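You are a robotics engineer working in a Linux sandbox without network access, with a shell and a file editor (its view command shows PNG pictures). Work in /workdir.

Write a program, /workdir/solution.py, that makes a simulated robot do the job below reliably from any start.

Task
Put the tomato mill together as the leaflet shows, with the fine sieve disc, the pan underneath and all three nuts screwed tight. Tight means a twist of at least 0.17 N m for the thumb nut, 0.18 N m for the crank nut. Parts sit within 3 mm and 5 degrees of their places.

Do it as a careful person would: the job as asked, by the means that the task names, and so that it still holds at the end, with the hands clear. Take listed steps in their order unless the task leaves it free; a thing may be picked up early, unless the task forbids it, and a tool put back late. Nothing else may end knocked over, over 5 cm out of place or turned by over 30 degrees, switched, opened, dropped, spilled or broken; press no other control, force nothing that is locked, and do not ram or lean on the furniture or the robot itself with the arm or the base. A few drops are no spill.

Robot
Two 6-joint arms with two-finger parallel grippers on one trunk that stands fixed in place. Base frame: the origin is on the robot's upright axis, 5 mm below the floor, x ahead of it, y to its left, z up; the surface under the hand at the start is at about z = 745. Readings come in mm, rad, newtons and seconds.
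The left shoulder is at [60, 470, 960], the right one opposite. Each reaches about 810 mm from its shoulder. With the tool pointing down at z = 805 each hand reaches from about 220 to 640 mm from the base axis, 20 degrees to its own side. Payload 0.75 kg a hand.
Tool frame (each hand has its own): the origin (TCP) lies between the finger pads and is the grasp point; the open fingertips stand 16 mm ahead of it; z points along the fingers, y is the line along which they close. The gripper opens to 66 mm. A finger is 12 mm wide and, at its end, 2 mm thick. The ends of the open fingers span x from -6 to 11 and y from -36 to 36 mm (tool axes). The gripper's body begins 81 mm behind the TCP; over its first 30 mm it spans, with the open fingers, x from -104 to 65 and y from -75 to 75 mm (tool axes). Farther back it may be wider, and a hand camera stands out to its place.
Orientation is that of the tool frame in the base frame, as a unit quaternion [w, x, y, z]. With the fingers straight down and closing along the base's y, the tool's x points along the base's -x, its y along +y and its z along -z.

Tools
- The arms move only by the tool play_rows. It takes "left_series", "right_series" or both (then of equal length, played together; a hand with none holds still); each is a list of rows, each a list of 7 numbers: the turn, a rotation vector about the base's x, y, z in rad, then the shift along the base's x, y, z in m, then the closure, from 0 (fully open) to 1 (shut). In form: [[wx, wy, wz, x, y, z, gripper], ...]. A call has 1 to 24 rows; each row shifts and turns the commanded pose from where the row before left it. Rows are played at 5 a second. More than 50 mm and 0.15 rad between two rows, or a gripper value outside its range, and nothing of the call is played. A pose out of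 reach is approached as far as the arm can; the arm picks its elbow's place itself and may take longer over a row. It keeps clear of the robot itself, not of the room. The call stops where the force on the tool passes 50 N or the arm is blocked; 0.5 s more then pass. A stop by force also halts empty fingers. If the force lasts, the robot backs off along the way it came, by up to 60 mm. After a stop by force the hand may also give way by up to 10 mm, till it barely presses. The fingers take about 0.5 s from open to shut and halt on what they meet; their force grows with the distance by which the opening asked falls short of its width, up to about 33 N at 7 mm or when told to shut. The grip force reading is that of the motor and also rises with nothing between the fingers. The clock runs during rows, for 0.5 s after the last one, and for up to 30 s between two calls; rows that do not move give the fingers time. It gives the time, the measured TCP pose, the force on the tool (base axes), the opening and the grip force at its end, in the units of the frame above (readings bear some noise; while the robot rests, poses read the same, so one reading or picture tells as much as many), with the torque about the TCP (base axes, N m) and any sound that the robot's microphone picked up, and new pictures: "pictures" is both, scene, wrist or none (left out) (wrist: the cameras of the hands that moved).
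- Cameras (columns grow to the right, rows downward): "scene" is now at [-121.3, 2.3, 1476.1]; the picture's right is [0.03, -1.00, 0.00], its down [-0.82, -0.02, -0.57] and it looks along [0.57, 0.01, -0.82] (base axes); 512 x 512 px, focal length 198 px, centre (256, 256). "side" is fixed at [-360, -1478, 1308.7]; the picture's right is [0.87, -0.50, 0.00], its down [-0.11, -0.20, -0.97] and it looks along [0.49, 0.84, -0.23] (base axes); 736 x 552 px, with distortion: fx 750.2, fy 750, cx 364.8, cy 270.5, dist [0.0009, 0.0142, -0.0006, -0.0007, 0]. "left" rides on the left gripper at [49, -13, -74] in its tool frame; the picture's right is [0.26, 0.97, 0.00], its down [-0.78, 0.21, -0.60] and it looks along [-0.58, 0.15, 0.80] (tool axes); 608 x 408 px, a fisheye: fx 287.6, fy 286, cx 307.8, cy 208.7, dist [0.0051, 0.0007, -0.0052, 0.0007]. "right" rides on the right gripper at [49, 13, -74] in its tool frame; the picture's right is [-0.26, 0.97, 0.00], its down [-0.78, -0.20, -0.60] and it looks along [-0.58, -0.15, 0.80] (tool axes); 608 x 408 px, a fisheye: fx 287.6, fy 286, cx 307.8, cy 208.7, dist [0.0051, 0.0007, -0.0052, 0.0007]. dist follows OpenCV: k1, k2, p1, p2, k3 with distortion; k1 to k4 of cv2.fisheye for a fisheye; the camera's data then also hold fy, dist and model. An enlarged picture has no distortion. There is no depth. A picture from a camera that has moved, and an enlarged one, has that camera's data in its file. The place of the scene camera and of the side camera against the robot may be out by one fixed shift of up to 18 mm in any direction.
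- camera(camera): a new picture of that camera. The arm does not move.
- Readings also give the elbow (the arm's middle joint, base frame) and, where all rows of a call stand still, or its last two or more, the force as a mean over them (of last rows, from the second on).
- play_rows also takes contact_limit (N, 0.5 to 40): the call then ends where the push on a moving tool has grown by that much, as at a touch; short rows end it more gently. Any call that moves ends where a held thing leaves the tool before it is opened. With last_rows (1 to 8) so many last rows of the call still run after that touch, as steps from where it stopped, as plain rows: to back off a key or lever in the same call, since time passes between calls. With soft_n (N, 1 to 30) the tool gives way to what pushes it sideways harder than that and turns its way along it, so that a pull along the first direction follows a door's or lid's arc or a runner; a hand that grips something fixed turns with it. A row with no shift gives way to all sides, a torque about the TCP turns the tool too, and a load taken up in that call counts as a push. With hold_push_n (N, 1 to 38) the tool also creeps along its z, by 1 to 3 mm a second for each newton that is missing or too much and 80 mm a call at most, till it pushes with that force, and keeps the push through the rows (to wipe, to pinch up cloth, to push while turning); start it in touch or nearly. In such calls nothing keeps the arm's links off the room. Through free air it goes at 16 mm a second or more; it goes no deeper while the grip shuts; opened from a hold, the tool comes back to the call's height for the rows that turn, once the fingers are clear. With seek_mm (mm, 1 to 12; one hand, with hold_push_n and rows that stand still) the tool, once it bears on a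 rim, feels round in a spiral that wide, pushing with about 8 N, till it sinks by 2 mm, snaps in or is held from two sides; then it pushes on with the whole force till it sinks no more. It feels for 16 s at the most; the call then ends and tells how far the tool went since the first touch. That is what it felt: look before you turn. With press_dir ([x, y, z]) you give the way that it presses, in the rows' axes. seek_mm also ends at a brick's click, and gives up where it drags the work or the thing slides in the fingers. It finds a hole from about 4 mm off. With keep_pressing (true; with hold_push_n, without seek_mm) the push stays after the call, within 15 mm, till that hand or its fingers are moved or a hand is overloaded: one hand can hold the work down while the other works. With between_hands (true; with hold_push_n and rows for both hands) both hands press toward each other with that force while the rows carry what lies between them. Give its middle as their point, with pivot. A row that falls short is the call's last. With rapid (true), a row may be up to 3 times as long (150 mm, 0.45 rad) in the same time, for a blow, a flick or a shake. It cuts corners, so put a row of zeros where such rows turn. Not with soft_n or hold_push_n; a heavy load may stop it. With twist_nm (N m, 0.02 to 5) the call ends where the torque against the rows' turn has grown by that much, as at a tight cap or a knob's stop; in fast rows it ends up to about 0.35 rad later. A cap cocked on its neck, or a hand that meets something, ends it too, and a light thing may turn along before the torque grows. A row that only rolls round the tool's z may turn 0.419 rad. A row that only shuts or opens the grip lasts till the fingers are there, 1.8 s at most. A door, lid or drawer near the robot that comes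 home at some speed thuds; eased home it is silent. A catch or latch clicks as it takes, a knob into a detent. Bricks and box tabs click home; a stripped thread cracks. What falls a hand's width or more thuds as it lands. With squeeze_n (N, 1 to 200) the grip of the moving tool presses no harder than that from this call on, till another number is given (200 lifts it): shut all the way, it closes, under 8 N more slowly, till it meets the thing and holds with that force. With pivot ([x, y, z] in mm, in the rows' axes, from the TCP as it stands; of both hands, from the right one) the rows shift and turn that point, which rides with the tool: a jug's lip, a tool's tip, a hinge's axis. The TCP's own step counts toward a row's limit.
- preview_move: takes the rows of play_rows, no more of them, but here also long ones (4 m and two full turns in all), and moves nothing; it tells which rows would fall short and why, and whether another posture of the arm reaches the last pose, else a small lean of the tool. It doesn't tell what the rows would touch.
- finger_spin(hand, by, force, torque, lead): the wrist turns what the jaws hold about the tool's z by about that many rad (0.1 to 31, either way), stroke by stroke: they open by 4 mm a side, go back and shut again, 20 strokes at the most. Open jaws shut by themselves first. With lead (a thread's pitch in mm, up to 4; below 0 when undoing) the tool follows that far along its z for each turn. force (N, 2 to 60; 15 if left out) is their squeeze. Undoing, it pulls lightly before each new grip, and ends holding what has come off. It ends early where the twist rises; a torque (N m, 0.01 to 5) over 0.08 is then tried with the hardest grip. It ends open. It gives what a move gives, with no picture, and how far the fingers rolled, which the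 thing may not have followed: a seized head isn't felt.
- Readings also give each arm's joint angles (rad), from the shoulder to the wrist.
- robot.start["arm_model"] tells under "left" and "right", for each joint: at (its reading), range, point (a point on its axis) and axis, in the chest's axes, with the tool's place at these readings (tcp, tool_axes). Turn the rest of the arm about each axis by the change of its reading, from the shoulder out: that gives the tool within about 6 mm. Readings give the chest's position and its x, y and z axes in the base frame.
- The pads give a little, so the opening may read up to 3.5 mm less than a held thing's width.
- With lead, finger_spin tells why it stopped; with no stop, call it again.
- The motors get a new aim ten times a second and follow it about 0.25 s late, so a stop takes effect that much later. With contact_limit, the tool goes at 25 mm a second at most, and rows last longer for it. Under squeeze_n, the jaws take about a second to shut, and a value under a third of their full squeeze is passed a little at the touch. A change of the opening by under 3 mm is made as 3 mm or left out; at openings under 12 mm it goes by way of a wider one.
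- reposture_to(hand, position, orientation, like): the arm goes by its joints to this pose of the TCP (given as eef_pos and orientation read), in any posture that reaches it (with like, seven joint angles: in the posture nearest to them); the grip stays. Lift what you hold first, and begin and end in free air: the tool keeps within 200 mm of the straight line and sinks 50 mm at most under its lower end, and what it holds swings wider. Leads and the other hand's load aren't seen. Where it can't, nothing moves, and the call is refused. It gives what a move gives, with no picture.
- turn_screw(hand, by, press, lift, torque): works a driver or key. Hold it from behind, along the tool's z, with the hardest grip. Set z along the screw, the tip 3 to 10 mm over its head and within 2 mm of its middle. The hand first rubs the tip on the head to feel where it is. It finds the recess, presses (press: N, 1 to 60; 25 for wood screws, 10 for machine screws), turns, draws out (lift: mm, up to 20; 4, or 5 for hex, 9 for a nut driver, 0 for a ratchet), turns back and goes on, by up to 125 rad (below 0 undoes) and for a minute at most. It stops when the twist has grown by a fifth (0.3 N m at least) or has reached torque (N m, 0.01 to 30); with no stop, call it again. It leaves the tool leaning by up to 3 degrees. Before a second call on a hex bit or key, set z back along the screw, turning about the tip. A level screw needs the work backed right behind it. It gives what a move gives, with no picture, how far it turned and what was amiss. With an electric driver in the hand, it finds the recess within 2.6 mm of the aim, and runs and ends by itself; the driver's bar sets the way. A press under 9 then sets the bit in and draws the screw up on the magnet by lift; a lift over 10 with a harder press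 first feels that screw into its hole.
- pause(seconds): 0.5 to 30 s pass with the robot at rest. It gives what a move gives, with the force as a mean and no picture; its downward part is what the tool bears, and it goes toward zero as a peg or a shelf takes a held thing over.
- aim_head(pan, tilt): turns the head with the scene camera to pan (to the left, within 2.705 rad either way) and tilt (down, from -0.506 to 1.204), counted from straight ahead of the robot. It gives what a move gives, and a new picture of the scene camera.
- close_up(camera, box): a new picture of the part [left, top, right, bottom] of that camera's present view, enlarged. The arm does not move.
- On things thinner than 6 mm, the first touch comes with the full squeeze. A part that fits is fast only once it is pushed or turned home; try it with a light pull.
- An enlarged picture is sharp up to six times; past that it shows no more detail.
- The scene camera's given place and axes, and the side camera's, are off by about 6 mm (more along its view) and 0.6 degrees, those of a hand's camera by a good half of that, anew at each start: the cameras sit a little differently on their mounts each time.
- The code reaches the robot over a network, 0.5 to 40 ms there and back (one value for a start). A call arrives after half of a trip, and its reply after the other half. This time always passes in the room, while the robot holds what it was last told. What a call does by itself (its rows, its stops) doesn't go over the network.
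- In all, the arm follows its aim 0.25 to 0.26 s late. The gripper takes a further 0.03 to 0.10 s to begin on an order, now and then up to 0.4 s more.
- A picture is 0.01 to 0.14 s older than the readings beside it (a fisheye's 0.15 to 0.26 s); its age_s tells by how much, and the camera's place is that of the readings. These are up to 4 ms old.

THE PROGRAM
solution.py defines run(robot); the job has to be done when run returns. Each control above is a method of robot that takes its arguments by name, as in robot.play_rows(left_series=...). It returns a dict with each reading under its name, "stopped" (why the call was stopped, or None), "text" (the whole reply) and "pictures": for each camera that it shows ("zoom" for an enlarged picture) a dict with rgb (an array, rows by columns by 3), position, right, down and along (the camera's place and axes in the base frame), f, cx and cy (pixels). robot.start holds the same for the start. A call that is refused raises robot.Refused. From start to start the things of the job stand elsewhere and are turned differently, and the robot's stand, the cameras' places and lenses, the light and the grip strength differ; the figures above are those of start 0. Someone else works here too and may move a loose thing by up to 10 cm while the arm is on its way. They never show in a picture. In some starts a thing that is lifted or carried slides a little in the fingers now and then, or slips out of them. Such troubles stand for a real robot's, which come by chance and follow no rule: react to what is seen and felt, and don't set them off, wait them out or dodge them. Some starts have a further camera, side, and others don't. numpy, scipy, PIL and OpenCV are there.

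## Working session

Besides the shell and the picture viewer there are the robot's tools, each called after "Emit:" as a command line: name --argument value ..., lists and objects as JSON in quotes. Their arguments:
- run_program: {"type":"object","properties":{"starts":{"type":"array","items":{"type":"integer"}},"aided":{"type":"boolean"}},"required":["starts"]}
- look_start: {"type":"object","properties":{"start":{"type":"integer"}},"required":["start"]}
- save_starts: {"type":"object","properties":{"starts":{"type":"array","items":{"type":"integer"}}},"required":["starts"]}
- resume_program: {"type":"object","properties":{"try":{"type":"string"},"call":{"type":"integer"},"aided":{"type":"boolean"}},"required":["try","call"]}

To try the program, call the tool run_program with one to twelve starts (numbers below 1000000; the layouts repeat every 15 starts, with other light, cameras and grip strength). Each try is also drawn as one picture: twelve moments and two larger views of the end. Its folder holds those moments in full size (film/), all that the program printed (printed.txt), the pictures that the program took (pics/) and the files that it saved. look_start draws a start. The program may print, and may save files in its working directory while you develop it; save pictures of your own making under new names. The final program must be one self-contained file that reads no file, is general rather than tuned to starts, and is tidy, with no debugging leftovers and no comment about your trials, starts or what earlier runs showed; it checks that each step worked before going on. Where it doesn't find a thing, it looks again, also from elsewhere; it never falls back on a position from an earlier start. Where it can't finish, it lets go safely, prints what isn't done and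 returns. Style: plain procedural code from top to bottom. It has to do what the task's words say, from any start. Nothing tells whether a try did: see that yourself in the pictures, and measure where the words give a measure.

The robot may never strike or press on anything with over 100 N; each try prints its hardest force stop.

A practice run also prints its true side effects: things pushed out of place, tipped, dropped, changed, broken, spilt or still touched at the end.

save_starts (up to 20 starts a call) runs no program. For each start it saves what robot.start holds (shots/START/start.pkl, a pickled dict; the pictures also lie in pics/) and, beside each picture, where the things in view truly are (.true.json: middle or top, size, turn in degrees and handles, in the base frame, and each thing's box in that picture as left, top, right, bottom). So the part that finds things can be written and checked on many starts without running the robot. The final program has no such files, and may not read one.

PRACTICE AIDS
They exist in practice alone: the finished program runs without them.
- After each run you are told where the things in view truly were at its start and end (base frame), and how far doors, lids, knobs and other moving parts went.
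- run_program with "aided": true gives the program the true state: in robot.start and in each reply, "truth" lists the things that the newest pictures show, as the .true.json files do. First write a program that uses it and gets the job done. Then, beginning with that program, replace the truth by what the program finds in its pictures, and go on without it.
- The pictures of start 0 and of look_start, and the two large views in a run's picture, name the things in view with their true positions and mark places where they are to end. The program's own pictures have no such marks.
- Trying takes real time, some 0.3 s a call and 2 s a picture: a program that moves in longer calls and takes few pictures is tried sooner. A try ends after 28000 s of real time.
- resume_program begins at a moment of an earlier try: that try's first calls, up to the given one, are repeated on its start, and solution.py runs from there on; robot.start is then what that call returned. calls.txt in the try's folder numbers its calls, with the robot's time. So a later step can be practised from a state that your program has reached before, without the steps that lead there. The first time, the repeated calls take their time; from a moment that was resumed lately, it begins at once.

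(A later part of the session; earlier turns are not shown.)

```bash
cd /workdir && cat src/30_shapes.py src/31_parts.py src/40_see.py src/50_find.py
```

```text
# ---------------------------------------------------------------- shapes
# A shape is a list of edges, of round sides (their outline depends on the view) and of solids that hide edges.

def path(points, spacing=1.5):
    points = np.array(points, float)
    along = np.r_[0, np.cumsum(norm(np.diff(points, axis=0)))]
    count = int(np.clip(along[-1] / spacing, 2, 3 * np.sqrt(along[-1]) + 20))
    stops = np.array([np.interp(np.linspace(0, along[-1], 2 * count + 1), along, axis) for axis in points.T]).T
    return [('edge', stops[1::2], unit(np.diff(stops[::2], axis=0)))]


def circle(r, z, x=0., y=0., start=0., end=360., count=120):
    a = np.radians(np.linspace(start, end, count + 1))
    return np.c_[x + r * np.cos(a), y + r * np.sin(a), z + 0 * a]


def ring(r, z, x=0., y=0.):
    return path(circle(r, z, x, y), min(1.5, r / 3))


def oblong(x0, x1, y0, y1, z):
    corners = [(x0, y0, z), (x1, y0, z), (x1, y1, z), (x0, y1, z)]
    return sum((path([corners[k - 1], corners[k]]) for k in range(4)), [])


def solid(*points):
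    points = np.vstack(points)
    return [('solid', np.unique(ConvexHull(points).equations.round(5), axis=0), points)]


def block(x0, x1, y0, y1, z0, z1):
    return solid([(x, y, z) for x in (x0, x1) for y in (y0, y1) for z in (z0, z1)])


def box(x0, x1, y0, y1, z0, z1):
    posts = sum((path([(x, y, z0), (x, y, z1)]) for x in (x0, x1) for y in (y0, y1)), [])
    return oblong(x0, x1, y0, y1, z0) + oblong(x0, x1, y0, y1, z1) + posts + block(x0, x1, y0, y1, z0, z1)


def side(r0, z0, r1, z1, x=0., y=0.):
    count = int(np.clip((z1 - z0) / 1.5, 2, 20))
    share = (np.arange(count) + 0.5) / count
    return [('side', np.c_[x + 0 * share, y + 0 * share, z0 + (z1 - z0) * share],
             (r0 + (r1 - r0) * share, (r1 - r0) / (z1 - z0)))]


def rod(r, z0, z1, x=0., y=0.):
    return side(r, z0, r, z1, x, y) + solid(circle(r, z0, x, y, count=24), circle(r, z1, x, y, count=24))


def drum(r, z0, z1, x=0., y=0.):
    return rod(r, z0, z1, x, y) + ring(r, z0, x, y) + ring(r, z1, x, y)


def wall(r0, z0, r1, z1, thickness):
    rims = ((r0, z0), (r0 - thickness, z0), (r1, z1), (r1 - thickness, z1))
    return sum((solid(*[circle(r, z, 0, 0, a, a + 20, 2) for r, z in rims]) for a in range(0, 360, 20)),
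               side(r0, z0, r1, z1))


def blade(r, start, end, z0, z1):
    rim = circle(r, np.linspace(z0, z1, 15), 0, 0, start, end, 14)
    root = rim * [0.22, 0.22, 1]
    shape = path(rim) + path([root[0], rim[0]]) + path([root[-1], rim[-1]])
    for k in range(14):
        top = np.r_[rim[k:k + 2], root[k:k + 2]]
        shape += solid(top, top - 1.5 * UP)
    return shape


# Each thing stands on its origin, with x pointing away from its front; sizes are scaled to what is seen.
STUD = 87.35
SHAPES = {
    'frame': box(-66, 66, -85, 85, 1.3, 6.6) + ring(51.8, 9) + ring(55.3, 70.6) + ring(44.2, 71.8)
    + wall(55.3, 70.6, 55.3, 89, 3.5) + wall(55.3, 89, 75, 145.6, 3.7) + ring(75, 145.6) + ring(71.3, 145.6)
    + sum((rod(4.3, 8, 95, 33.1 * i, 74 * j) for i in (-1, 1) for j in (-1, 1)), [])
    + sum((box(-12, 12, 75 * j, 100.5 * j, 138.2, 145) + rod(2.8, 145, 163.4, 0, STUD * j)
           + ring(2.2, 164.4, 0, STUD * j) for j in (-1, 1)), []),
    'pan': wall(48.3, 2.5, 51.8, 41, 2) + ring(52.2, 43.2) + ring(48.3, 2.4) + box(-127.5, -53, -7.9, 7.9, 30, 39.7)
    + solid(circle(48, 0, count=18), circle(48, 2, count=18)),
    'disc': rod(50.8, 0, 2) + ring(50.8, 1.6) + drum(8.55, 2, 17.2) + ring(5, 17.2),
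    'rotor': drum(10.4, 13.7, 32.6) + rod(5.67, 32.6, 78) + ring(5.67, 78) + box(-3.25, 3.25, -3.25, 3.25, 79, 89.6)
    + rod(2.75, 89.6, 99) + ring(2.2, 100) + blade(46.4, -89, 190, 0.8, 28.8),
    'spring': rod(8.85, 1.5, 31) + ring(8.85, 31) + ring(7.05, 31) + ring(8.85, 1.5),
    'bar': box(-12.25, 12.25, -100.6, 100.6, 0.3, 7.4) + ring(6.3, 7.4) + ring(3.55, 7.4, 0, STUD)
    + ring(3.55, 7.4, 0, -STUD),
    'thumb nut': drum(11.8, 3.7, 13.2) + ring(3.1, 13.2),
    'crank': drum(10.1, 0, 11.2) + oblong(-3.55, 3.55, -3.55, 3.55, 11.7) + box(-65.2, -10, -6.2, 6.2, 0.4, 4.2)
    + rod(10.35, 8, 32, -58.1),
    'crank nut': drum(12.35, 0, 14.3) + ring(10.45, 16.2),
    'tip': rod(2.8, -10, -1) + ring(2.2, 0),
}
TEXTURES = {'spring': sum((ring(8.9, z) for z in (9, 16, 23)), [])}
ROUND = ('disc', 'spring', 'thumb nut', 'crank nut')

# The ranges of log(red / green) and log(green / blue).
TINTS = {'grey': ([-0.2, -0.2], [0.3, 0.35]), 'frame': ([0.3, -0.3], [1.3, 0.7]),
         'crank': ([-0.1, -0.1], [0.4, 0.7]), 'thumb nut': ([0., 0.45], [0.7, 2.5])}


# ---------------------------------------------------------------- fitting shapes to pictures

FINGER = solid([(x, y, 16) for x in (-3, 7.5) for y in (0, 2)], [(-9, 3.5, -62), (13, 3.5, -62)],
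               [(x, y, z) for x in (-22, 25) for y in (19, 38) for z in (-45, -81)])
PALM = block(-35, 35, -75, 75, -200, -81)


def sized(T):
    return T @ np.diag([S['scale']] * 3 + [1])


def hidden(points, eye, shape, T, margin):
    """Which of the points the shape hides from the eye."""
    points, eye = apply(inv(T), points), apply(inv(T), eye)
    out = np.zeros(len(points), bool)
    for kind, planes, _ in shape:
        if kind == 'solid':
            start = points @ planes[:, :3].T + planes[:, 3] - margin
            slope = (eye - points) @ planes[:, :3].T
            cross = -start / np.where(abs(slope) < 1e-9, 1e-9, slope)
            out |= np.where(slope < 0, cross, 0).max(1, initial=0) < np.where(slope >= 0, cross, 1).min(1, initial=1)
    return out


def outline(view, shape, T, others=()):
    """The points and directions, in the shape's own frame, of the edges that a picture should show."""
    eye = view['place'][:3, 3]
    points, directions = [], []
    for kind, at, more in shape:
        if kind == 'edge':
            points.append(at)
            directions.append(more)
        elif kind == 'side':
            radius, slope = more
            toward = apply(inv(sized(T)), eye) - at[0]
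            cosine = (radius[0] + slope * toward[2]) / max(norm(toward[:2]), 1e-6)
            for way in (-1, 1) if abs(cosine) < 1 else ():
                outward = rz(bearing(toward) + way * np.degrees(np.arccos(cosine)))[:3, 0]
                points.append(at + radius[:, None] * outward)
                directions.append(np.tile(unit(UP + slope * outward), (len(at), 1)))
    points, directions = np.vstack(points), np.vstack(directions)
    world = apply(sized(T), points)
    blocked = hidden(world, eye, shape, sized(T), -0.15)
    for other, place in others:
        blocked |= hidden(world, eye, other, sized(place), -0.15)
    for place, opening in view['hands']:
        blocked |= hidden(world, eye, PALM, place, 0)
        for way in (-1, 1):
            blocked |= hidden(world, eye, FINGER, place @ np.diag([1, way, 1, 1]) @ shift(0, opening / 2, 0), 0.3)
    return points[~blocked], directions[~blocked]


def in_picture(view, T, points, directions):
    """The pixels of edge points, the edges' normals there, and which of them lie inside the picture."""
    pixels = project(view, apply(sized(T), points))
    along = project(view, apply(sized(T), points + 0.1 * directions)) - pixels
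    inside = ((pixels > 4) & (pixels < np.subtract(view['rgb'].shape[1::-1], 5))).all(1)
    return pixels, unit(along[:, ::-1] * [1, -1]), inside


def pixels_per_mm(view, point):
    return view['f'] / max(apply(inv(view['place']), point)[2], 10.)


def sample(image, pixels):
    flat = pixels.reshape(-1, pixels.shape[-2], 2).astype(np.float32)
    return cv2.remap(image, flat, None, cv2.INTER_LINEAR).reshape(pixels.shape[:-1] + image.shape[2:])


def slopes(view):
    """The picture's colour gradient as its products xx, xy and yy."""
    if 'slopes' not in view:
        tones = cv2.GaussianBlur(np.log(view['rgb'].astype(np.float32) + 30), (0, 0), 1.1)
        tones = 2.5 * tones - 1.5 * tones.mean(2, keepdims=True)
        gx, gy = cv2.Sobel(tones, -1, 1, 0) / 8, cv2.Sobel(tones, -1, 0, 1) / 8
        view['slopes'] = np.dstack([(gx * gx).mean(2), (gx * gy).mean(2), (gy * gy).mean(2)])
    return view['slopes']


def edge_field(view, blur):
    """The doubled direction of the nearest edge at each pixel, of length 1 where the edge is plain."""
    key = ('field', round(blur, 1))
    if key not in view:
        xx, xy, yy = cv2.GaussianBlur(slopes(view), (0, 0), blur).transpose(2, 0, 1)
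        view[key] = np.dstack([xx - yy, 2 * xy]) / (xx + yy + np.float32(0.0005 / np.hypot(1, blur)))[..., None]
    return view[key]


def agreement(view, pixels, normals, blur):
    field = sample(edge_field(view, max(blur, 0.6)), pixels)
    return field[..., 0] * (normals[..., 0] ** 2 - normals[..., 1] ** 2) + field[..., 1] * 2 * normals.prod(-1)


def scan(view, shape, T, reach, step, turns=(0,), others=()):
    """Slides and turns a shape over the level it stands on; gives the best score and its pose."""
    spots = np.arange(-reach, reach + step / 2, step)
    offsets = np.array([(x, y, 0) for x in spots for y in spots])
    best = (-1, T)
    for angle in turns:
        pose = T @ rz(angle)
        points, directions = outline(view, shape, pose, others)
        _, normals, inside = in_picture(view, pose, points, directions)
        use = np.nonzero(inside)[0][::1 + inside.sum() // 250]
        if len(use) < 12:
            continue
        pixels = project(view, apply(sized(pose), points[use]) + offsets[:, None])
        scores = agreement(view, pixels, normals[use], 0.4 * step * pixels_per_mm(view, T[:3, 3])).mean(1)
        if scores.max() > best[0]:
            best = (scores.max(), shift(offsets[scores.argmax()]) @ pose)
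    return best


def nearest_edges(view, pixels, normals, reach):
    """How far along each normal the likeliest edge lies, in pixels, and how plain it is."""
    steps = np.arange(-np.ceil(2 * reach), np.ceil(2 * reach) + 0.1)
    xx, xy, yy = sample(slopes(view), pixels[:, None] + steps[:, None] * normals[:, None]).transpose(2, 0, 1)
    nx, ny = normals.T[:, :, None]
    across = np.sqrt(np.maximum((xx - yy) * (nx * nx - ny * ny) + 4 * xy * nx * ny, 0))
    left, middle, right = across[:, :-2], across[:, 1:-1], across[:, 2:]
    plain = np.where((middle >= left) & (middle > right), middle ** 2 / (middle ** 2 + 0.02 ** 2), 0)
    pick = np.arange(len(pixels)), (plain * middle ** 0.3 * np.exp(-0.5 * (steps[1:-1] / reach) ** 2)).argmax(1)
    fraction = (right - left)[pick] / np.maximum(2 * (2 * middle - left - right)[pick], 1e-9)
    return steps[1:-1][pick[1]] + np.clip(fraction, -0.5, 0.5), plain[pick]


def fit(views, shape, T, spread, others=(), reach=1.5, expected=None, growth=1e-9):
    """Fits a shape's edges to pictures. The spread tells how far it may turn (degrees) and shift (mm) from
    the expected pose, along its own axes; with growth, the common scale of all things is fitted too.
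    Gives the share of its edges that were found, and its pose."""
    expected = T if expected is None else expected
    spread = np.r_[np.radians(spread[:3]), spread[3:], growth]
    nudges = [stepped(np.eye(4), 1e-4 * e) for e in np.eye(6)] + [np.diag([1.0001] * 3 + [1])]
    found = 0
    for index, width in enumerate(np.geomspace(reach, 0.2, 7)):
        if index in (0, 3):
            outlines = [outline(view, shape, T, others) for view in views]
        rows, misses, hits = [np.diag(1 / spread)], [-np.r_[between(np.eye(4), inv(expected) @ T), 0] / spread], []
        for view, (points, directions) in zip(views, outlines):
            pixels, normals, inside = in_picture(view, T, points, directions)
            if inside.sum() < 6:
                continue
            points, pixels, normals = points[inside], pixels[inside], normals[inside]
            zoom = pixels_per_mm(view, apply(sized(T), points.mean(0)))
            window = max(width * zoom, 1.5)
            miss, plain = nearest_edges(view, pixels, normals, window)
            J = np.array([((project(view, apply(sized(T @ nudge), points)) - pixels) * normals).sum(1) / 1e-4
                          for nudge in nudges]).T
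            weight = np.sqrt(plain / (1 + (miss / (0.7 * window)) ** 2)) / max(0.5 * zoom, 1.5)
            rows.append(J * weight[:, None])
            misses.append(miss * weight)
            hits.append(np.sqrt(plain) * (abs(miss) < max(0.35 * zoom, 1.2)))
        if sum(map(len, hits)) < 12:
            return 0., T
        step = np.linalg.lstsq(np.vstack(rows), np.concatenate(misses), rcond=None)[0]
        T = T @ stepped(np.eye(4), step)
        S['scale'] *= 1 + step[6]
        found = np.concatenate(hits).mean()
    return found, T


def tint_miss(view, name, T):
    """How far the colour of what covers a thing's place is from that thing's colour."""
    mask = np.zeros(view['rgb'].shape[:2], np.uint8)
    for kind, _, corners in SHAPES[name]:
        if kind == 'solid':
            cv2.fillConvexPoly(mask, cv2.convexHull(project(view, apply(sized(T), corners)).astype(np.int32)), 1)
    if mask.sum() < 20:
        return 1.
    red, green, blue = np.log(view['rgb'][mask > 0] + 10.).mean(0)
    low, high = TINTS.get(name, TINTS['grey'])
    tint = np.array([red - green, green - blue])
    return norm(tint - np.clip(tint, low, high))


def sightings(view, name, places, reach, step, turns, others=()):
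    """The likeliest poses of a thing near the given places, each with its score, the best first."""
    shape = SHAPES[name] + TEXTURES.get(name, [])
    rough = sorted((scan(view, shape, T, reach, step, turns, others) for T in places), key=lambda seen: -seen[0])
    rough = sorted(rough[:30], key=lambda seen: tint_miss(view, name, seen[1]) - seen[0])
    out = []
    for _, T in rough[:6]:
        T = scan(view, shape, T, step, step / 3, (-4, -2, 0, 2, 4) if len(turns) > 1 else (0,), others)[1]
        found, T = fit([view], SHAPES[name], T, [0.01, 0.01, 3, 5, 5, 0.01], others)
        if all(norm(T[:3, 3] - other[:3, 3]) > 15 for _, other in out):
            out.append(((found + scan(view, shape, T, 0, 1, (0,), others)[0]) / 2 - tint_miss(view, name, T), T))
    return sorted(out, key=lambda seen: -seen[0])


# ---------------------------------------------------------------- finding things

# How high over the table each thing is laid out, how fine the search for it is, and the least score that counts.
SEARCH = {'frame': (0, 5, 0.38), 'pan': (11, 4, 0.58), 'disc': (11.3, 3, 0.55), 'rotor': (14, 3, 0.48),
          'spring': (10.7, 2, 0.5), 'bar': (19.6, 3, 0.7), 'thumb nut': (10.7, 2, 0.65), 'crank': (10.7, 2.5, 0.55),
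          'crank nut': (10.7, 2, 0.65)}


def is_coarse(view, T):
    """Whether a sieve disc has large holes: then its pattern outlasts a blur."""
    spots = np.dstack(np.meshgrid(np.arange(-45, 45, 0.5), np.arange(-45, 45, 0.5), [2.]))
    tones = np.log(sample(view['rgb'], project(view, apply(sized(T), spots))).mean(2) + 10)
    pattern = cv2.GaussianBlur(tones, (0, 0), 3) - cv2.GaussianBlur(tones, (0, 0), 6)
    return np.median(abs(pattern[abs(norm(spots) - 29) < 11])) > 0.05


def search(view, name, near=MIDDLE, radius=650, turns=range(-16, 17, 8), level=None):
    """Looks for a thing that stands upright within a radius round a point; gives its likely poses."""
    laid_out, step, least = SEARCH[name]
    reach = 12 * step
    height = S['table'] + (laid_out if level is None else level) * S['scale']
    places = [shift(x, y, height) for x in np.arange(220 + reach, 760, 2 * reach)
              for y in np.arange(-560, 660, 2 * reach) if np.hypot(x - near[0], y - near[1]) < radius]
    seen = sightings(view, name, places, reach, step, (0,) if name in ROUND else turns)
    if 0: print(name, [(round(float(score), 2), T[:2, 3].astype(int).tolist()) for score, T in seen[:3]])  # DEV
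    return [T for score, T in seen if score > least and not (name == 'disc' and is_coarse(view, T))]


def take_stock(views):
    view = survey()
    S['scale'] = 1.02
    T = search(view, 'frame')[0]
    for pictures, reach in (([view], 4), ([view] + views, 2), ([view] + views, 1)):
        T = fit(pictures, SHAPES['frame'], T, [0.01, 0.01, 3, 5, 5, 2], reach=reach, growth=0.05)[1]
    S['table'] = T[2, 3]
    S['at'] = {'frame': T}
    S['home'] = T
    S.update(held={}, holding={}, fitted=[])
    S['loose'] = {name: search(view, name)[:1] for name in ('pan', 'disc', 'bar')}
    for name in ('rotor', 'spring', 'crank', 'thumb nut', 'crank nut'):
        S['loose'][name] = search(view, name, S['loose']['bar'][0][:3, 3], 190)[:2]
```

```bash
cd /workdir && cat src/60_handle.py src/70_steps.py; cat dev/full.py dev/devtools.py dev/log.py dev/off.py dev/show.py dev/trace.py
```

```text
# ---------------------------------------------------------------- moving the mill

STANDING = [0.1, 0.1, 5, 5, 5, 0.15]
OVER_ALL = 250


def see_mill(camera, guesses, reach):
    view = look_at(camera, 'frame', guesses[len(guesses) // 2], 40)
    T = max((scan(view, SHAPES['frame'], T, reach, reach / 6) for T in guesses), key=lambda seen: seen[0])[1]
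    found, T = fit([view], SHAPES['frame'], T, [0.01, 0.01, 5, 5, 5, 0.01], reach=4)
    print('  mill', camera, round(found, 2), ps(T), gap('left'), gap('right'))  # DEV
    if found < 0.2:
        raise Trouble('the mill is not where it was expected')
    S['at']['frame'] = T
    return T


def see_gripped_mill(hand, grip):
    """Finds the mill, which can pivot between the fingers that hold it."""
    pivot = shift(*tool(hand)[:2, 3], S['table']) @ rz(yaw_of(tool(hand) @ inv(grip)))
    return see_mill(hand, [pivot @ rz(angle) @ shift(*-grip[:2, 3], 0) for angle in range(-24, 25, 2)], 12)


def slide_mill(hand, grip, width, stops):
    """Takes hold of the mill and slides it over the table, through the given poses."""
    mill = see_mill('scene', [S['at']['frame'] @ rz(angle) for angle in range(-12, 13, 4)], 24)
    start = eased(hand, mill @ grip)
    jaws(hand, width + 26)
    travel(hand, start @ shift(0, 0, -40), OVER_ALL)
    move(hand, start, speed=10)
    settle(hand, start, 1.5, 2, 2)
    if abs(jaws(hand, 0) - width) > 4:
        raise Trouble('the mill is not between the fingers')
    for stop in stops:
        aim = stop
        for _ in range(3):
            move(hand, *[eased(hand, stepped(mill, between(mill, aim) * k) @ grip) for k in np.linspace(0.2, 1, 5)],
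                 speed=9, rest=3, touching=True)
            mill = see_gripped_mill(hand, grip)
            miss = between(mill, stop)
            if norm(miss[3:]) < 8 and abs(miss[2]) < 0.07:
                break
            aim = stepped(aim, 0.8 * miss)
    relax(hand)
    jaws(hand, width + 20)
    move(hand, tool(hand) @ shift(0, 0, -40), speed=15)
    travel(hand, parked(hand), OVER_ALL)
    see_mill('scene', [mill @ rz(angle) for angle in range(-12, 13, 4)], 24)


# ---------------------------------------------------------------- picking and placing

# Where each part is gripped, how wide it is there, and the headings and leans that the tool may have against it.
ANY_WAY = range(0, 360, 10)
GRIPS = {'pan': ([-97, 0, 21], 15.8, [0], [15, 20, 12, 25, 30, 35, 40]),
         'disc': ([0, 0, 4.5], 17.1, ANY_WAY, [0, 5, 10]),
         'rotor': ([0, 0, 62], 11.3, ANY_WAY, range(0, 60, 4)),
         'spring': ([0, 0, 17], 17.7, ANY_WAY, range(0, 50, 4)),
         'bar': ([0, 0, -3], 24.5, [90, -90], range(0, 40, 4)),
         'thumb nut': ([0, 0, 2.5], 23.6, ANY_WAY, range(0, 45, 4)),
         'crank': ([0, 0, 2], 20.2, [-10, 0, 10], range(0, 40, 4)),
         'crank nut': ([0, 0, 3], 24.7, ANY_WAY, range(0, 45, 4))}


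def choose_grip(hand, name, T, seat):
    """The tool's pose against the part that suits both where the part lies and where it goes."""
    tips, _, headings, leans = GRIPS[name]
    for lean in leans:
        point = np.multiply(tips, S['scale']) + ry(-lean)[:3, 2] * 8 + UP * (8 + lean / 15)
        options = []
        for heading in headings:
            grip = tool_pose(point, heading, lean)
            ends = [T @ grip] + [seat @ grip] * (name not in ROUND + ('rotor',))
            if all(reachable(hand, raised(end, height)) for end in ends for height in (0, 25)):
                options.append((sum(abs(joints_for(hand, end)[5]) ** 3 for end in ends), grip))
        if options:
            return min(options, key=lambda option: option[0])[1]
    raise Trouble('the %s is out of reach' % name)


def look_at(camera, name, T, margin):
    corners = apply(sized(T), np.vstack([corners for kind, _, corners in SHAPES[name] if kind == 'solid']))
    middle = (corners.max(0) + corners.min(0)) / 2
    return look(camera, middle, norm(corners - middle).max() + margin)


def see(cameras, name, T, spread, reach=2.5, margin=8):
    """Measures a thing that is about where it is expected; gives the share of it that was found, and its pose."""
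    views = [look_at(camera, name, T, margin) for camera in cameras]
    return fit(views, SHAPES[name], T, spread, in_the_way(name), reach)


def see_held(hand, cameras):
    """Measures how the part sits in the fingers."""
    name = S['holding'][hand]
    found, T = see(cameras, name, tool(hand) @ S['held'][hand], [1, 1, 1, 0.5, 0.5, 0.5], 0.8 if name == 'spring' else 2)
    print('  held', name, round(found, 2), ps(inv(S['held'][hand]) @ inv(tool(hand)) @ T), gap(hand))  # DEV
    S['held'][hand] = inv(tool(hand)) @ T
    return found


def pick(hand, name, T, seat):
    shape, width = SHAPES[name], GRIPS[name][1] * S['scale']
    grip = choose_grip(hand, name, T, seat)
    jaws(hand, 66)
    travel(hand, eased(hand, raised(T @ grip, 70)), OVER_ALL)
    play(hand, [], rest=1)
    views = [look_at(hand, name, T, 20)]
    score, T = scan(views[0], shape, T, 16, 1, (0,) if name in ROUND else (-4, 0, 4))
    found, T = fit(views, shape, T, STANDING)
    print('  see', name, round(score, 2), round(found, 2), ps(T))  # DEV
    if found < 0.4:
        raise Trouble('the %s is no longer where it was' % name)
    move(hand, raised(T @ grip, 25), speed=20, rest=1)
    views.append(look_at(hand, name, T, 8))
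    T = fit(views, shape, T, STANDING)[1]
    found = fit(views[1:], shape, T, STANDING, reach=0.5)[0]
    print('  see', name, round(found, 2), ps(T), joints_for(hand, T @ grip))  # DEV
    if found < 0.4:
        raise Trouble('the %s is no longer where it was' % name)
    jaws(hand, width + 16)
    move(hand, T @ grip, speed=8)
    settle(hand, T @ grip)
    jaws(hand, 0, 12)
    if abs(jaws(hand, 0) - width + 1) > 3:
        raise Trouble('the %s is not between the fingers' % name)
    S['held'][hand], S['holding'][hand] = inv(tool(hand)) @ T, name
    move(hand, raised(tool(hand), 30), speed=6, rest=1)
    see_held(hand, [hand])


def lower(hand, seat):
    """Lowers the held part straight onto its seat; where it catches, rubs it round in growing circles.
    Gives its height over the seat."""
    weights = 1 / np.r_[np.radians([0.8, 0.8, 0.3]), 0.4, 0.4, 1]
    point = S['held'][hand][:3, 3]
    lowest, stalls, radius = np.inf, 0, 1.
    while True:
        error = between(tool(hand) @ S['held'][hand], seat)
        height, J = -error[5], jacobian(hand, point)
        trace(np.degrees(error[:3]).round(1), error[3:].round(1), S['now'][hand + '_ft_force'], stalls)  # DEV
        if height < lowest - 0.9:
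            if stalls > 2:
                seat, radius = shift(-error[3], -error[4], 0) @ seat, 1.
            lowest, stalls = height, 0
        else:
            stalls += 1
        if height < -3 or (height < 1.2 and stalls > 1) or radius > 6:
            print('  lowered', round(height, 1), error[3:5].round(1), stalls)  # DEV
            return height
        if stalls > 2:
            radius += 0.5
            if stalls == 3: print('  rub at', round(height, 1))  # DEV
            aim = joints(hand) + S['lag'][hand]
            ring_of_shifts = circle(radius, 0, count=10)
            play(hand, [aim + correction(J, np.r_[0, 0, 0, offset], weights) for offset in ring_of_shifts] + [aim])
        else:
            sink = -1.4 * inv(J)[:, 5] * ([0, 1, 1, 0, 0, 0] if stalls else 1)
            nudge(hand, sink + 0.7 * correction(J, error * [1, 1, 1, 1, 1, 0], weights))


def on_mill(height, y=0.):
    return S['at']['frame'] @ shift(0, y * S['scale'], height * S['scale'])


def in_the_way(leave_out=None):
    """The mill, the parts that are on it and those in the hands, each with its pose."""
    things = [('frame', on_mill(0))] + [(name, on_mill(0) @ T) for name, T in S['fitted']]
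    things += [(S['holding'][hand], tool(hand) @ T) for hand, T in S['held'].items()]
    return [(SHAPES[name], T) for name, T in things if name != leave_out]


def see_frame(cameras):
    found, S['at']['frame'] = see(cameras, 'frame', on_mill(0), [0.05, 0.05, 2, 3, 3, 0.1], margin=0)
    print('  frame', cameras, round(found, 2), ps(on_mill(0)))  # DEV


def watch():
    """Posts the left hand where its camera sees the mill's top from the side, and squares it with the right one."""
    jaws('left', 66)
    travel('left', on_mill(0) @ tool_pose([-190, 0, 240], 5, 61), OVER_ALL)
    play('left', [], rest=2)
    found, T = see(['left'], 'frame', on_mill(0), [0.5, 0.5, 1, 3, 3, 3], reach=4, margin=0)
    print('  watch', round(found, 2), ps(inv(on_mill(0)) @ T), joints('left'))  # DEV
    S['base']['left'] = on_mill(0) @ inv(T) @ S['base']['left']


def let_go(hand):
    relax(hand)
    jaws(hand, gap(hand) + 10)
    return tool(hand) @ S['held'].pop(hand)


# ---------------------------------------------------------------- the steps

EYES = {'left': ['left'], 'right': HANDS}


def fetch_mill():
    home = S['home']
    rim = tool_pose((rz(165)[:3, 0] * 73.9 + UP * 146.6) * S['scale'], -15, 22, 90)
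    slide_mill('left', rim, 5.5, [home @ shift((300 - home[0, 3]) / home[0, 0], 0, 0)])
    ear = tool_pose(np.array([0, -88, 147]) * S['scale'], 90)
    slide_mill('right', ear, 24 * S['scale'], [shift(290, S['at']['frame'][1, 3], home[2, 3]) @ rz(-92),
                                                shift(280, -35, home[2, 3]) @ rz(-92)])


def holding_at(hand, T):
    """The tool's pose when its part is at T."""
    return T @ inv(S['held'][hand])


def leave(hand, name, back=None):
    T = let_go(hand)
    jaws(hand, 50)
    move(hand, raised(tool(hand), 45) if back is None else tool(hand) @ back, speed=12, rest=1)
    see_frame(EYES[hand])
    found, T = see(EYES[hand], name, T, [2, 2, 3, 3, 3, 1])
    print('  FITTED', name, round(found, 2), ps(inv(on_mill(0)) @ T))  # DEV
    S['fitted'].append((name, inv(on_mill(0)) @ T))


def facing(hand, seat):
    """The seat of a part that may be turned any way, turned so that the wrist need not roll."""
    goal = seat @ inv(S['held'][hand])
    straight = bearing(seat[:3, 3] - SHOULDER[hand]) - bearing(goal[:3, 2] - goal[:3, 0])
    for angle in sorted(range(-90, 90, 5), key=abs):
        if all(reachable(hand, raised(seat @ rz(straight + angle) @ inv(S['held'][hand]), z)) for z in (0, 60)):
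            return seat @ rz(straight + angle)
    raise Trouble('the mill is out of reach')


def on_part(name, height):
    """An upright pose on the axis of a part that is already fitted."""
    T = on_mill(0) @ dict(S['fitted'])[name]
    return shift(apply(sized(T), height * UP)) @ rz(yaw_of(T))


def bring(hand, T):
    travel(hand, holding_at(hand, T), 215 + (tool(hand) - tool(hand) @ S['held'][hand])[2, 3])
    play(hand, [], rest=1)
    see_held(hand, EYES[hand])
    see_frame(EYES[hand])


def fit_pan(hand, seat):
    travel(hand, holding_at(hand, seat() @ shift(-165, 0, 10)), 110)
    play(hand, [], rest=1)
    see_held(hand, [hand])
    move(hand, holding_at(hand, raised(seat(), 10)), speed=12, rest=1)
    see_held(hand, [hand])
    see_frame([hand])
    lower(hand, seat())
    leave(hand, 'pan', shift(40, 0, -50))


def fit_disc(hand, seat):
    bring(hand, facing(hand, raised(seat(), 30)))
    move(hand, holding_at(hand, facing(hand, raised(seat(), 14))), speed=6)
    lower(hand, facing(hand, seat()))
    leave(hand, 'disc')


def fit_rotor(hand, seat):
    bring(hand, facing(hand, raised(seat(), 46)))
    move(hand, holding_at(hand, facing(hand, raised(seat(), 26))), speed=6)
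    lower(hand, facing(hand, seat()))
    leave(hand, 'rotor')


def fit_spring(hand, seat):
    bring(hand, facing(hand, raised(seat(), 92)))
    move(hand, holding_at(hand, facing(hand, raised(seat(), 78))), speed=6)
    lower(hand, facing(hand, seat()))
    leave(hand, 'spring')


def fit_bar(hand, seat):
    bring(hand, raised(seat(), 60))
    move(hand, holding_at(hand, raised(seat(), 42)), speed=6, rest=1)
    lower(hand, seat())
    leave(hand, 'bar')


def see_tip(T):
    found, T = see(HANDS, 'tip', T, [0.01, 0.01, 0.01, 2, 2, 1], reach=1.5)
    print('  tip', round(found, 2), ps(inv(on_mill(0)) @ T))  # DEV
    return T


def fit_crank(hand, seat):
    bring(hand, raised(seat(), 55))
    found, rotor = see(HANDS, 'rotor', on_part('rotor', 0), [0.5, 0.5, 5, 1, 1, 0.3])
    print('  rotor', round(found, 2), ps(inv(on_mill(0)) @ rotor))  # DEV
    tip = see_tip(shift(apply(sized(rotor), 100 * UP)) @ rz(yaw_of(rotor)))
    move(hand, holding_at(hand, raised(tip, 9)), speed=6, rest=1)
    see_held(hand, HANDS)
    lower(hand, raised(tip, -22 * S['scale']))
    leave(hand, 'crank')


def see_nut(hand, name, T):
    view = look_at(hand, name, T, 10)
    seen = scan(view, SHAPES[name], T, 6, 0.5)[1]
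    views = [view, look_at('left', name, T, 10)]
    found, T = fit(views, SHAPES[name], seen, [0.1, 0.1, 0.1, 3, 3, 1], in_the_way(name), 1.5)
    print('  nut', round(found, 2), ps(inv(on_mill(0)) @ T))  # DEV
    if found < 0.5:
        raise Trouble('the %s is not on its thread' % name)
    return T


def grip_nut(hand, name, T):
    """Rolls the open hand back round a nut and grips it lightly. Sightings from opposite sides give its middle."""
    relax(hand)
    jaws(hand, 42)
    middles = []
    for angle in (np.pi - 2.8, -2.8):
        roll(hand, angle)
        T = see_nut(hand, name, T)
        middles.append(T[:3, 3])
    T = shift(np.mean(middles, 0))
    settle(hand, tool_pose(T[:3, 3] + 19 * UP, bearing(-tool(hand)[:3, 0])), 0.4, 1.2, point=(0, 0, 10))
    jaws(hand, 0, 10)
    return T


def tighten(hand):
    """Twists with the hardest grip till the wrist reads the torque, friction allowed for."""
    jaws(hand, 0)
    start = joints(hand)[5]
    while joints(hand)[5] < start + 0.15:
        play(hand, [joints(hand) + S['lag'][hand] + [0, 0, 0, 0, 0, 0.01]])
        if S['now'][hand + '_wrist_torque'][2] > 0.36:
            print('  tight', S['now'][hand + '_wrist_torque'], joints(hand)[5] - start)  # DEV
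            return True
    return False


def fit_nut(hand, seat):
    name = S['holding'][hand]
    bring(hand, facing(hand, raised(seat(), 35)))
    tip = facing(hand, see_tip(seat()))
    move(hand, holding_at(hand, raised(tip, 9)), speed=6, rest=1)
    see_held(hand, HANDS)
    lower(hand, raised(tip, -3.6))
    T = let_go(hand)
    move(hand, tool_pose(T[:3, 3] + 19 * UP, bearing(-tool(hand)[:3, 0])), speed=8)
    if name == 'crank nut':
        block_crank()
    save_state('set%d' % len(S['fitted']))  # DEV
    for _ in range(16):
        T = grip_nut(hand, name, T)
        nudge(hand, -inv(jacobian(hand, (0, 0, 0)))[:, 5] * [0, 1, 1, 0, 0, 0])
        if roll(hand, 2.8, 0.3, twist_nm=0.1):
            T = raised(T, -0.9)
        elif tighten(hand):
            break
    S['held'][hand] = inv(tool(hand)) @ T
    leave(hand, name)


def block_crank():
    """Puts the left hand's fingertips in the way of the crank's knob."""
    stop = on_mill(0) @ tool_pose(np.array([-66, 15, 184]) * S['scale'], 0, 66, 180)
    jaws('left', 0)
    move('left', stop @ shift(0, 0, -150), straight=False)
    move('left', stop, speed=15)
    settle('left', stop, 2, 2, 2)


STEPS = (('pan', 'left', fit_pan, lambda: on_mill(8.8)),
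         ('disc', 'left', fit_disc, lambda: on_mill(75.3)),
         ('rotor', 'right', fit_rotor, lambda: on_part('disc', 3.6)),
         ('spring', 'right', fit_spring, lambda: raised(on_part('rotor', 75), -41 * S['scale'])),
         ('bar', 'right', fit_bar, lambda: on_mill(145.7)),
         ('thumb nut', 'right', fit_nut, lambda: on_mill(164.4, -STUD)),
         ('thumb nut', 'right', fit_nut, lambda: on_mill(164.4, STUD)),
         ('crank', 'right', fit_crank, lambda: on_part('rotor', 78)),
         ('crank nut', 'right', fit_nut, lambda: on_part('crank', 22)))


def fit_part(name, hand, place, seat):
    for attempt in range(4):
        try:
            if not S['loose'][name]:
                travel(hand, parked(hand), OVER_ALL)
                S['loose'][name] = search(survey(), name)
            pick(hand, name, S['loose'][name].pop(0), seat())
            return place(hand, seat)
        except Trouble as trouble:
            print('TROUBLE', trouble, S['robot'].n, ps(tool(hand)))
            S['loose'][name] = []
            S['held'].pop(hand, None)
            jaws(hand, 40)
    raise Trouble('the %s is not fitted' % name)


def main(robot):
    if 'BLOB' in globals(): load_state(robot);views=[]
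    else: views=calibrate(robot);save_state('calib')
    if 'loose' not in S:
        take_stock(views);fetch_mill();save_state('0')
    for k in range(len(S['fitted']),globals().get('LAST',9)):
        if k==2: watch()
        fit_part(*STEPS[k]);save_state(str(k+1))
    move('left',tool('left')@shift(0,0,-100))
    for h in HANDS[::-1]: travel(h,parked(h),OVER_ALL)
import pickle as _pk
_VIEWS=[]
_snap=snap
def snap(camera,box):
    v=_snap(camera,box)
    v['id']=len(_VIEWS)
    _VIEWS.append({k:(a.copy() if hasattr(a,'copy') else a) for k,a in v.items() if k!='rgb'}|{'call':S['robot'].n,'tag':S.get('tag',''),'fits':[]})
    cv2.imwrite('v_%03d.jpg'%v['id'],v['rgb'][...,::-1],[cv2.IMWRITE_JPEG_QUALITY,97,cv2.IMWRITE_JPEG_SAMPLING_FACTOR,cv2.IMWRITE_JPEG_SAMPLING_FACTOR_444])
    return v
_fit=fit
def fit(views,shape,T,*a,**k):
    f,N=_fit(views,shape,T,*a,**k)
    name=([n for n in SHAPES if SHAPES[n] is shape]+['?'])[0]
    for v in views:
        if v['rgb'].shape[1]<1000: _VIEWS[v['id']]['fits'].append((name,T,N,f))
    return f,N
def save_state(name):
    _pk.dump({k:v for k,v in S.items() if k not in('robot','lens','now')}|{'now':{k:v for k,v in S['now'].items() if k!='pictures'},'lens':{c:{a:(b if a!='rgb' else b.shape) for a,b in p.items()} for c,p in S['lens'].items()},'call':S['robot'].n},open('state_%s.pkl'%name,'wb'))
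def save_views():
    _pk.dump(_VIEWS,open('views.pkl','wb'))
def load_state(robot,blob=None):
    import base64
    S.update(_pk.loads(base64.b64decode(blob or BLOB)));S['robot']=robot;robot.n=S['call']
    for p in S['lens'].values(): p['rgb']=np.zeros(p['rgb'],'u1')
    if 'left_eef_pos' in robot.start: S['now']=robot.start
def ps(T):
    return '[%.1f %.1f %.1f yaw %.1f tilt %.1f %.1f]'%(*T[:3,3],yaw_of(T),*np.degrees(T[:2,2]))
def truth(*names):
    for t in S['robot'].camera(camera='scene').get('truth',[]):
        if any(n in t['name'] for n in names): print('   TRUE',t['name'],t['centre'],t.get('yaw',0)+90,t.get('tilt'),t['foot_top_z'])
def trace(*a):
    print(S['robot'].n,*a,file=open('trace.txt','a'))
_print=print
def print(*a,**k):
    if 'file' in k: return _print(*a,**k)
    _print(S['robot'].n if 'robot' in S else '',*a,file=open('trace.txt','a'),**k)
    _print(S['robot'].n if 'robot' in S else '',*a,file=open('out.txt','a'),**k)
    if not (a and str(a[0]).startswith('  ')): _print(*a,**k)
import pickle as _pk, time as _tm
class _Log:
    def __init__(s, robot):
        s._r=robot; s.start=robot.start; s.Refused=robot.Refused; s.log=[('start',{},s._strip(robot.start))]; s.n=0
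    def _strip(s,r):
        d={k:v for k,v in r.items() if k!='pictures'}
        d['pictures']={c:{k:v for k,v in p.items() if k!='rgb'} for c,p in (r.get('pictures') or {}).items()}
        return d
    def __getattr__(s,name):
        f=getattr(s._r,name)
        def g(**kw):
            s.n+=1
            try:
                r=f(**kw)
            except s.Refused as e:
                s.log.append((name,kw,{'refused':str(e)})); raise
            s.log.append((name,kw,s._strip(r)))
            return r
        return g
    def save(s):
        _pk.dump(s.log,open('log.pkl','wb'))
def run(robot):
    R=_Log(robot)
    t=_tm.time()
    try:
        main(R)
    finally:
        R.save(); save_views(); save_state("end"); print('real',round(_tm.time()-t),'cpu',round(_tm.process_time()))
import glob,pickle,sys,json
sys.path.insert(0,'/workdir/dev')
for _f in sorted(glob.glob('/workdir/src/[1-8]*.py')): exec(compile(open(_f).read(),_f,'exec'))
from plot import plot,grid
np.set_printoptions(precision=2,suppress=True,linewidth=170)
def rundir(run): return run if '/' in run else glob.glob('/workdir/runs/%03d_start%s'%(int(run.split('_')[0]),run.split('_')[1]))[0]
def views(run,state='end',load=True):
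    run=rundir(run)
    S.update(pickle.load(open(run+'/state_%s.pkl'%state,'rb')))
    V=pickle.load(open(run+'/views.pkl','rb'))
    files=sorted(glob.glob(run+'/pics/*_zoom.png'),key=lambda f:int(f.split('/')[-1].split('_')[0]))
    own=sorted(glob.glob(run+'/v_*.jpg'))
    if own: files=own
    for v,f in zip(V,files):
        v['file']=f;v['place']=camera_place(v['camera'],v['given'])
        if load: v['rgb']=cv2.imread(f)[...,::-1].copy()
    if len(files)!=len(V): print('files',len(files),'views',len(V))
    return V
def ps(T):
    return '[%.1f %.1f %.1f yaw %.1f tilt %.1f (%.1f %.1f)]'%(*T[:3,3],yaw_of(T),tilt_of(T),*np.degrees(T[:2,2]))
def tile(v,im=None,size=400,text=''):
    im=(v['rgb'] if im is None else im)[...,::-1]
    if v['camera']!='scene': im=im[::-1,::-1]
    im=cv2.resize(np.ascontiguousarray(im),(size,size),interpolation=cv2.INTER_AREA if size<im.shape[0] else cv2.INTER_CUBIC)
    cv2.putText(im,'%s %s %s %s'%(v.get('id',''),v['camera'][0],v.get('tag',''),text),(3,14),0,0.45,(255,255,0),1)
    return im
def draw(v,items,size=500,text='',others=()):
    k=size/len(v['rgb']);im=cv2.resize(v['rgb'],(size,size),interpolation=cv2.INTER_AREA if k<1 else cv2.INTER_CUBIC)
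    for n,(shape,T) in enumerate(items):
        if isinstance(shape,str): shape=SHAPES[shape]
        P,D=outline(v,shape,T,others)
        for p in (project(v,apply(sized(T),P))+0.5)*k-0.5:
            if abs(p).max()<5000: cv2.circle(im,tuple(np.round(p*16).astype(int)),12,[(0,255,0),(0,255,255),(255,0,255)][n%3],-1,cv2.LINE_AA,4)
    return tile(v,im,size,text)
NAMES={'mill frame':'frame','catch pan':'pan','fine sieve disc':'disc','paddle rotor':'rotor','coil spring':'spring','cross bar':'bar','crank':'crank','thumb nut':'thumb nut','crank nut':'crank nut'}
def true_T(t,s=1):
    n=NAMES[t['name']]
    return shift(*t['centre'][:2],t['foot_top_z'][0])@rz(t['yaw']+90)@shift({'pan':37.5,'crank':29}.get(n,0)*s,0,0)
def truths(start):
    seen={}
    for f in glob.glob(f'/workdir/shots/{start%15}/pics/*.true.json'):
        for t in json.load(open(f))['things']: seen[(t['name'],tuple(t['centre']))]=t
    return list(seen.values())
def stitched(tiles):
    return dict(tiles[0], rgb=np.vstack([np.hstack([t['rgb'] for t in row]) for row in (tiles[:3], tiles[3:6])]))
def log(run): return pickle.load(open(rundir(run)+'/log.pkl','rb'))
# usage: show.py RUN SIZE COLS ids...   (draws the last fit of each shape in these views)
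exec(open('/workdir/dev/off.py').read())
V=views(sys.argv[1]);ids=[]
for a in sys.argv[4:]:
    if ':' in a: x,y=a.split(':');ids+=list(range(len(V)))[int(x):int(y) if y else None]
    else: ids.append(int(a))
ims=[]
for i in ids:
    v=V[i];F={n:(N,f) for n,T,N,f in v['fits'] if n!='?'}
    ims.append(draw(v,[(n,F[n][0]) for n in F],int(sys.argv[2]),'c%d '%v['call']+' '.join('%s %.2f'%(n,F[n][1]) for n in F)))
grid(ims,int(sys.argv[3]))
import sys,pickle
exec(open('src/10_arm.py').read())
np.set_printoptions(precision=1,suppress=True,linewidth=200,floatmode='fixed')
run,h,a,b=sys.argv[1],sys.argv[2],int(sys.argv[3]),int(sys.argv[4])
L=pickle.load(open(run+'/log.pkl','rb'))
def pose(r): S['now']=r;return read_pose(h)
P=pose(L[0][2])
for i,(n,kw,r) in enumerate(L):
    if h+'_eef_pos' not in r: continue
    T=pose(r)
    if a<=i<=b and (h+'_series' in kw or n!='play_rows'):
        C=P
        for row in kw.get(h+'_series',[]): C=stepped(C,np.array(row[:6])*[1,1,1,1000,1000,1000])
        print(i,len(kw.get(h+'_series',[])),'dc',np.round((inverse(h,C)-inverse(h,P))*1000).astype(int),'dq',np.round((inverse(h,T)-inverse(h,P))*1000).astype(int),T[:3,3],'F',r[h+'_ft_force'],r[h+'_wrist_torque'][2],r[h+'_finger_gap'],r['stopped'] or '')
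    P=T
```

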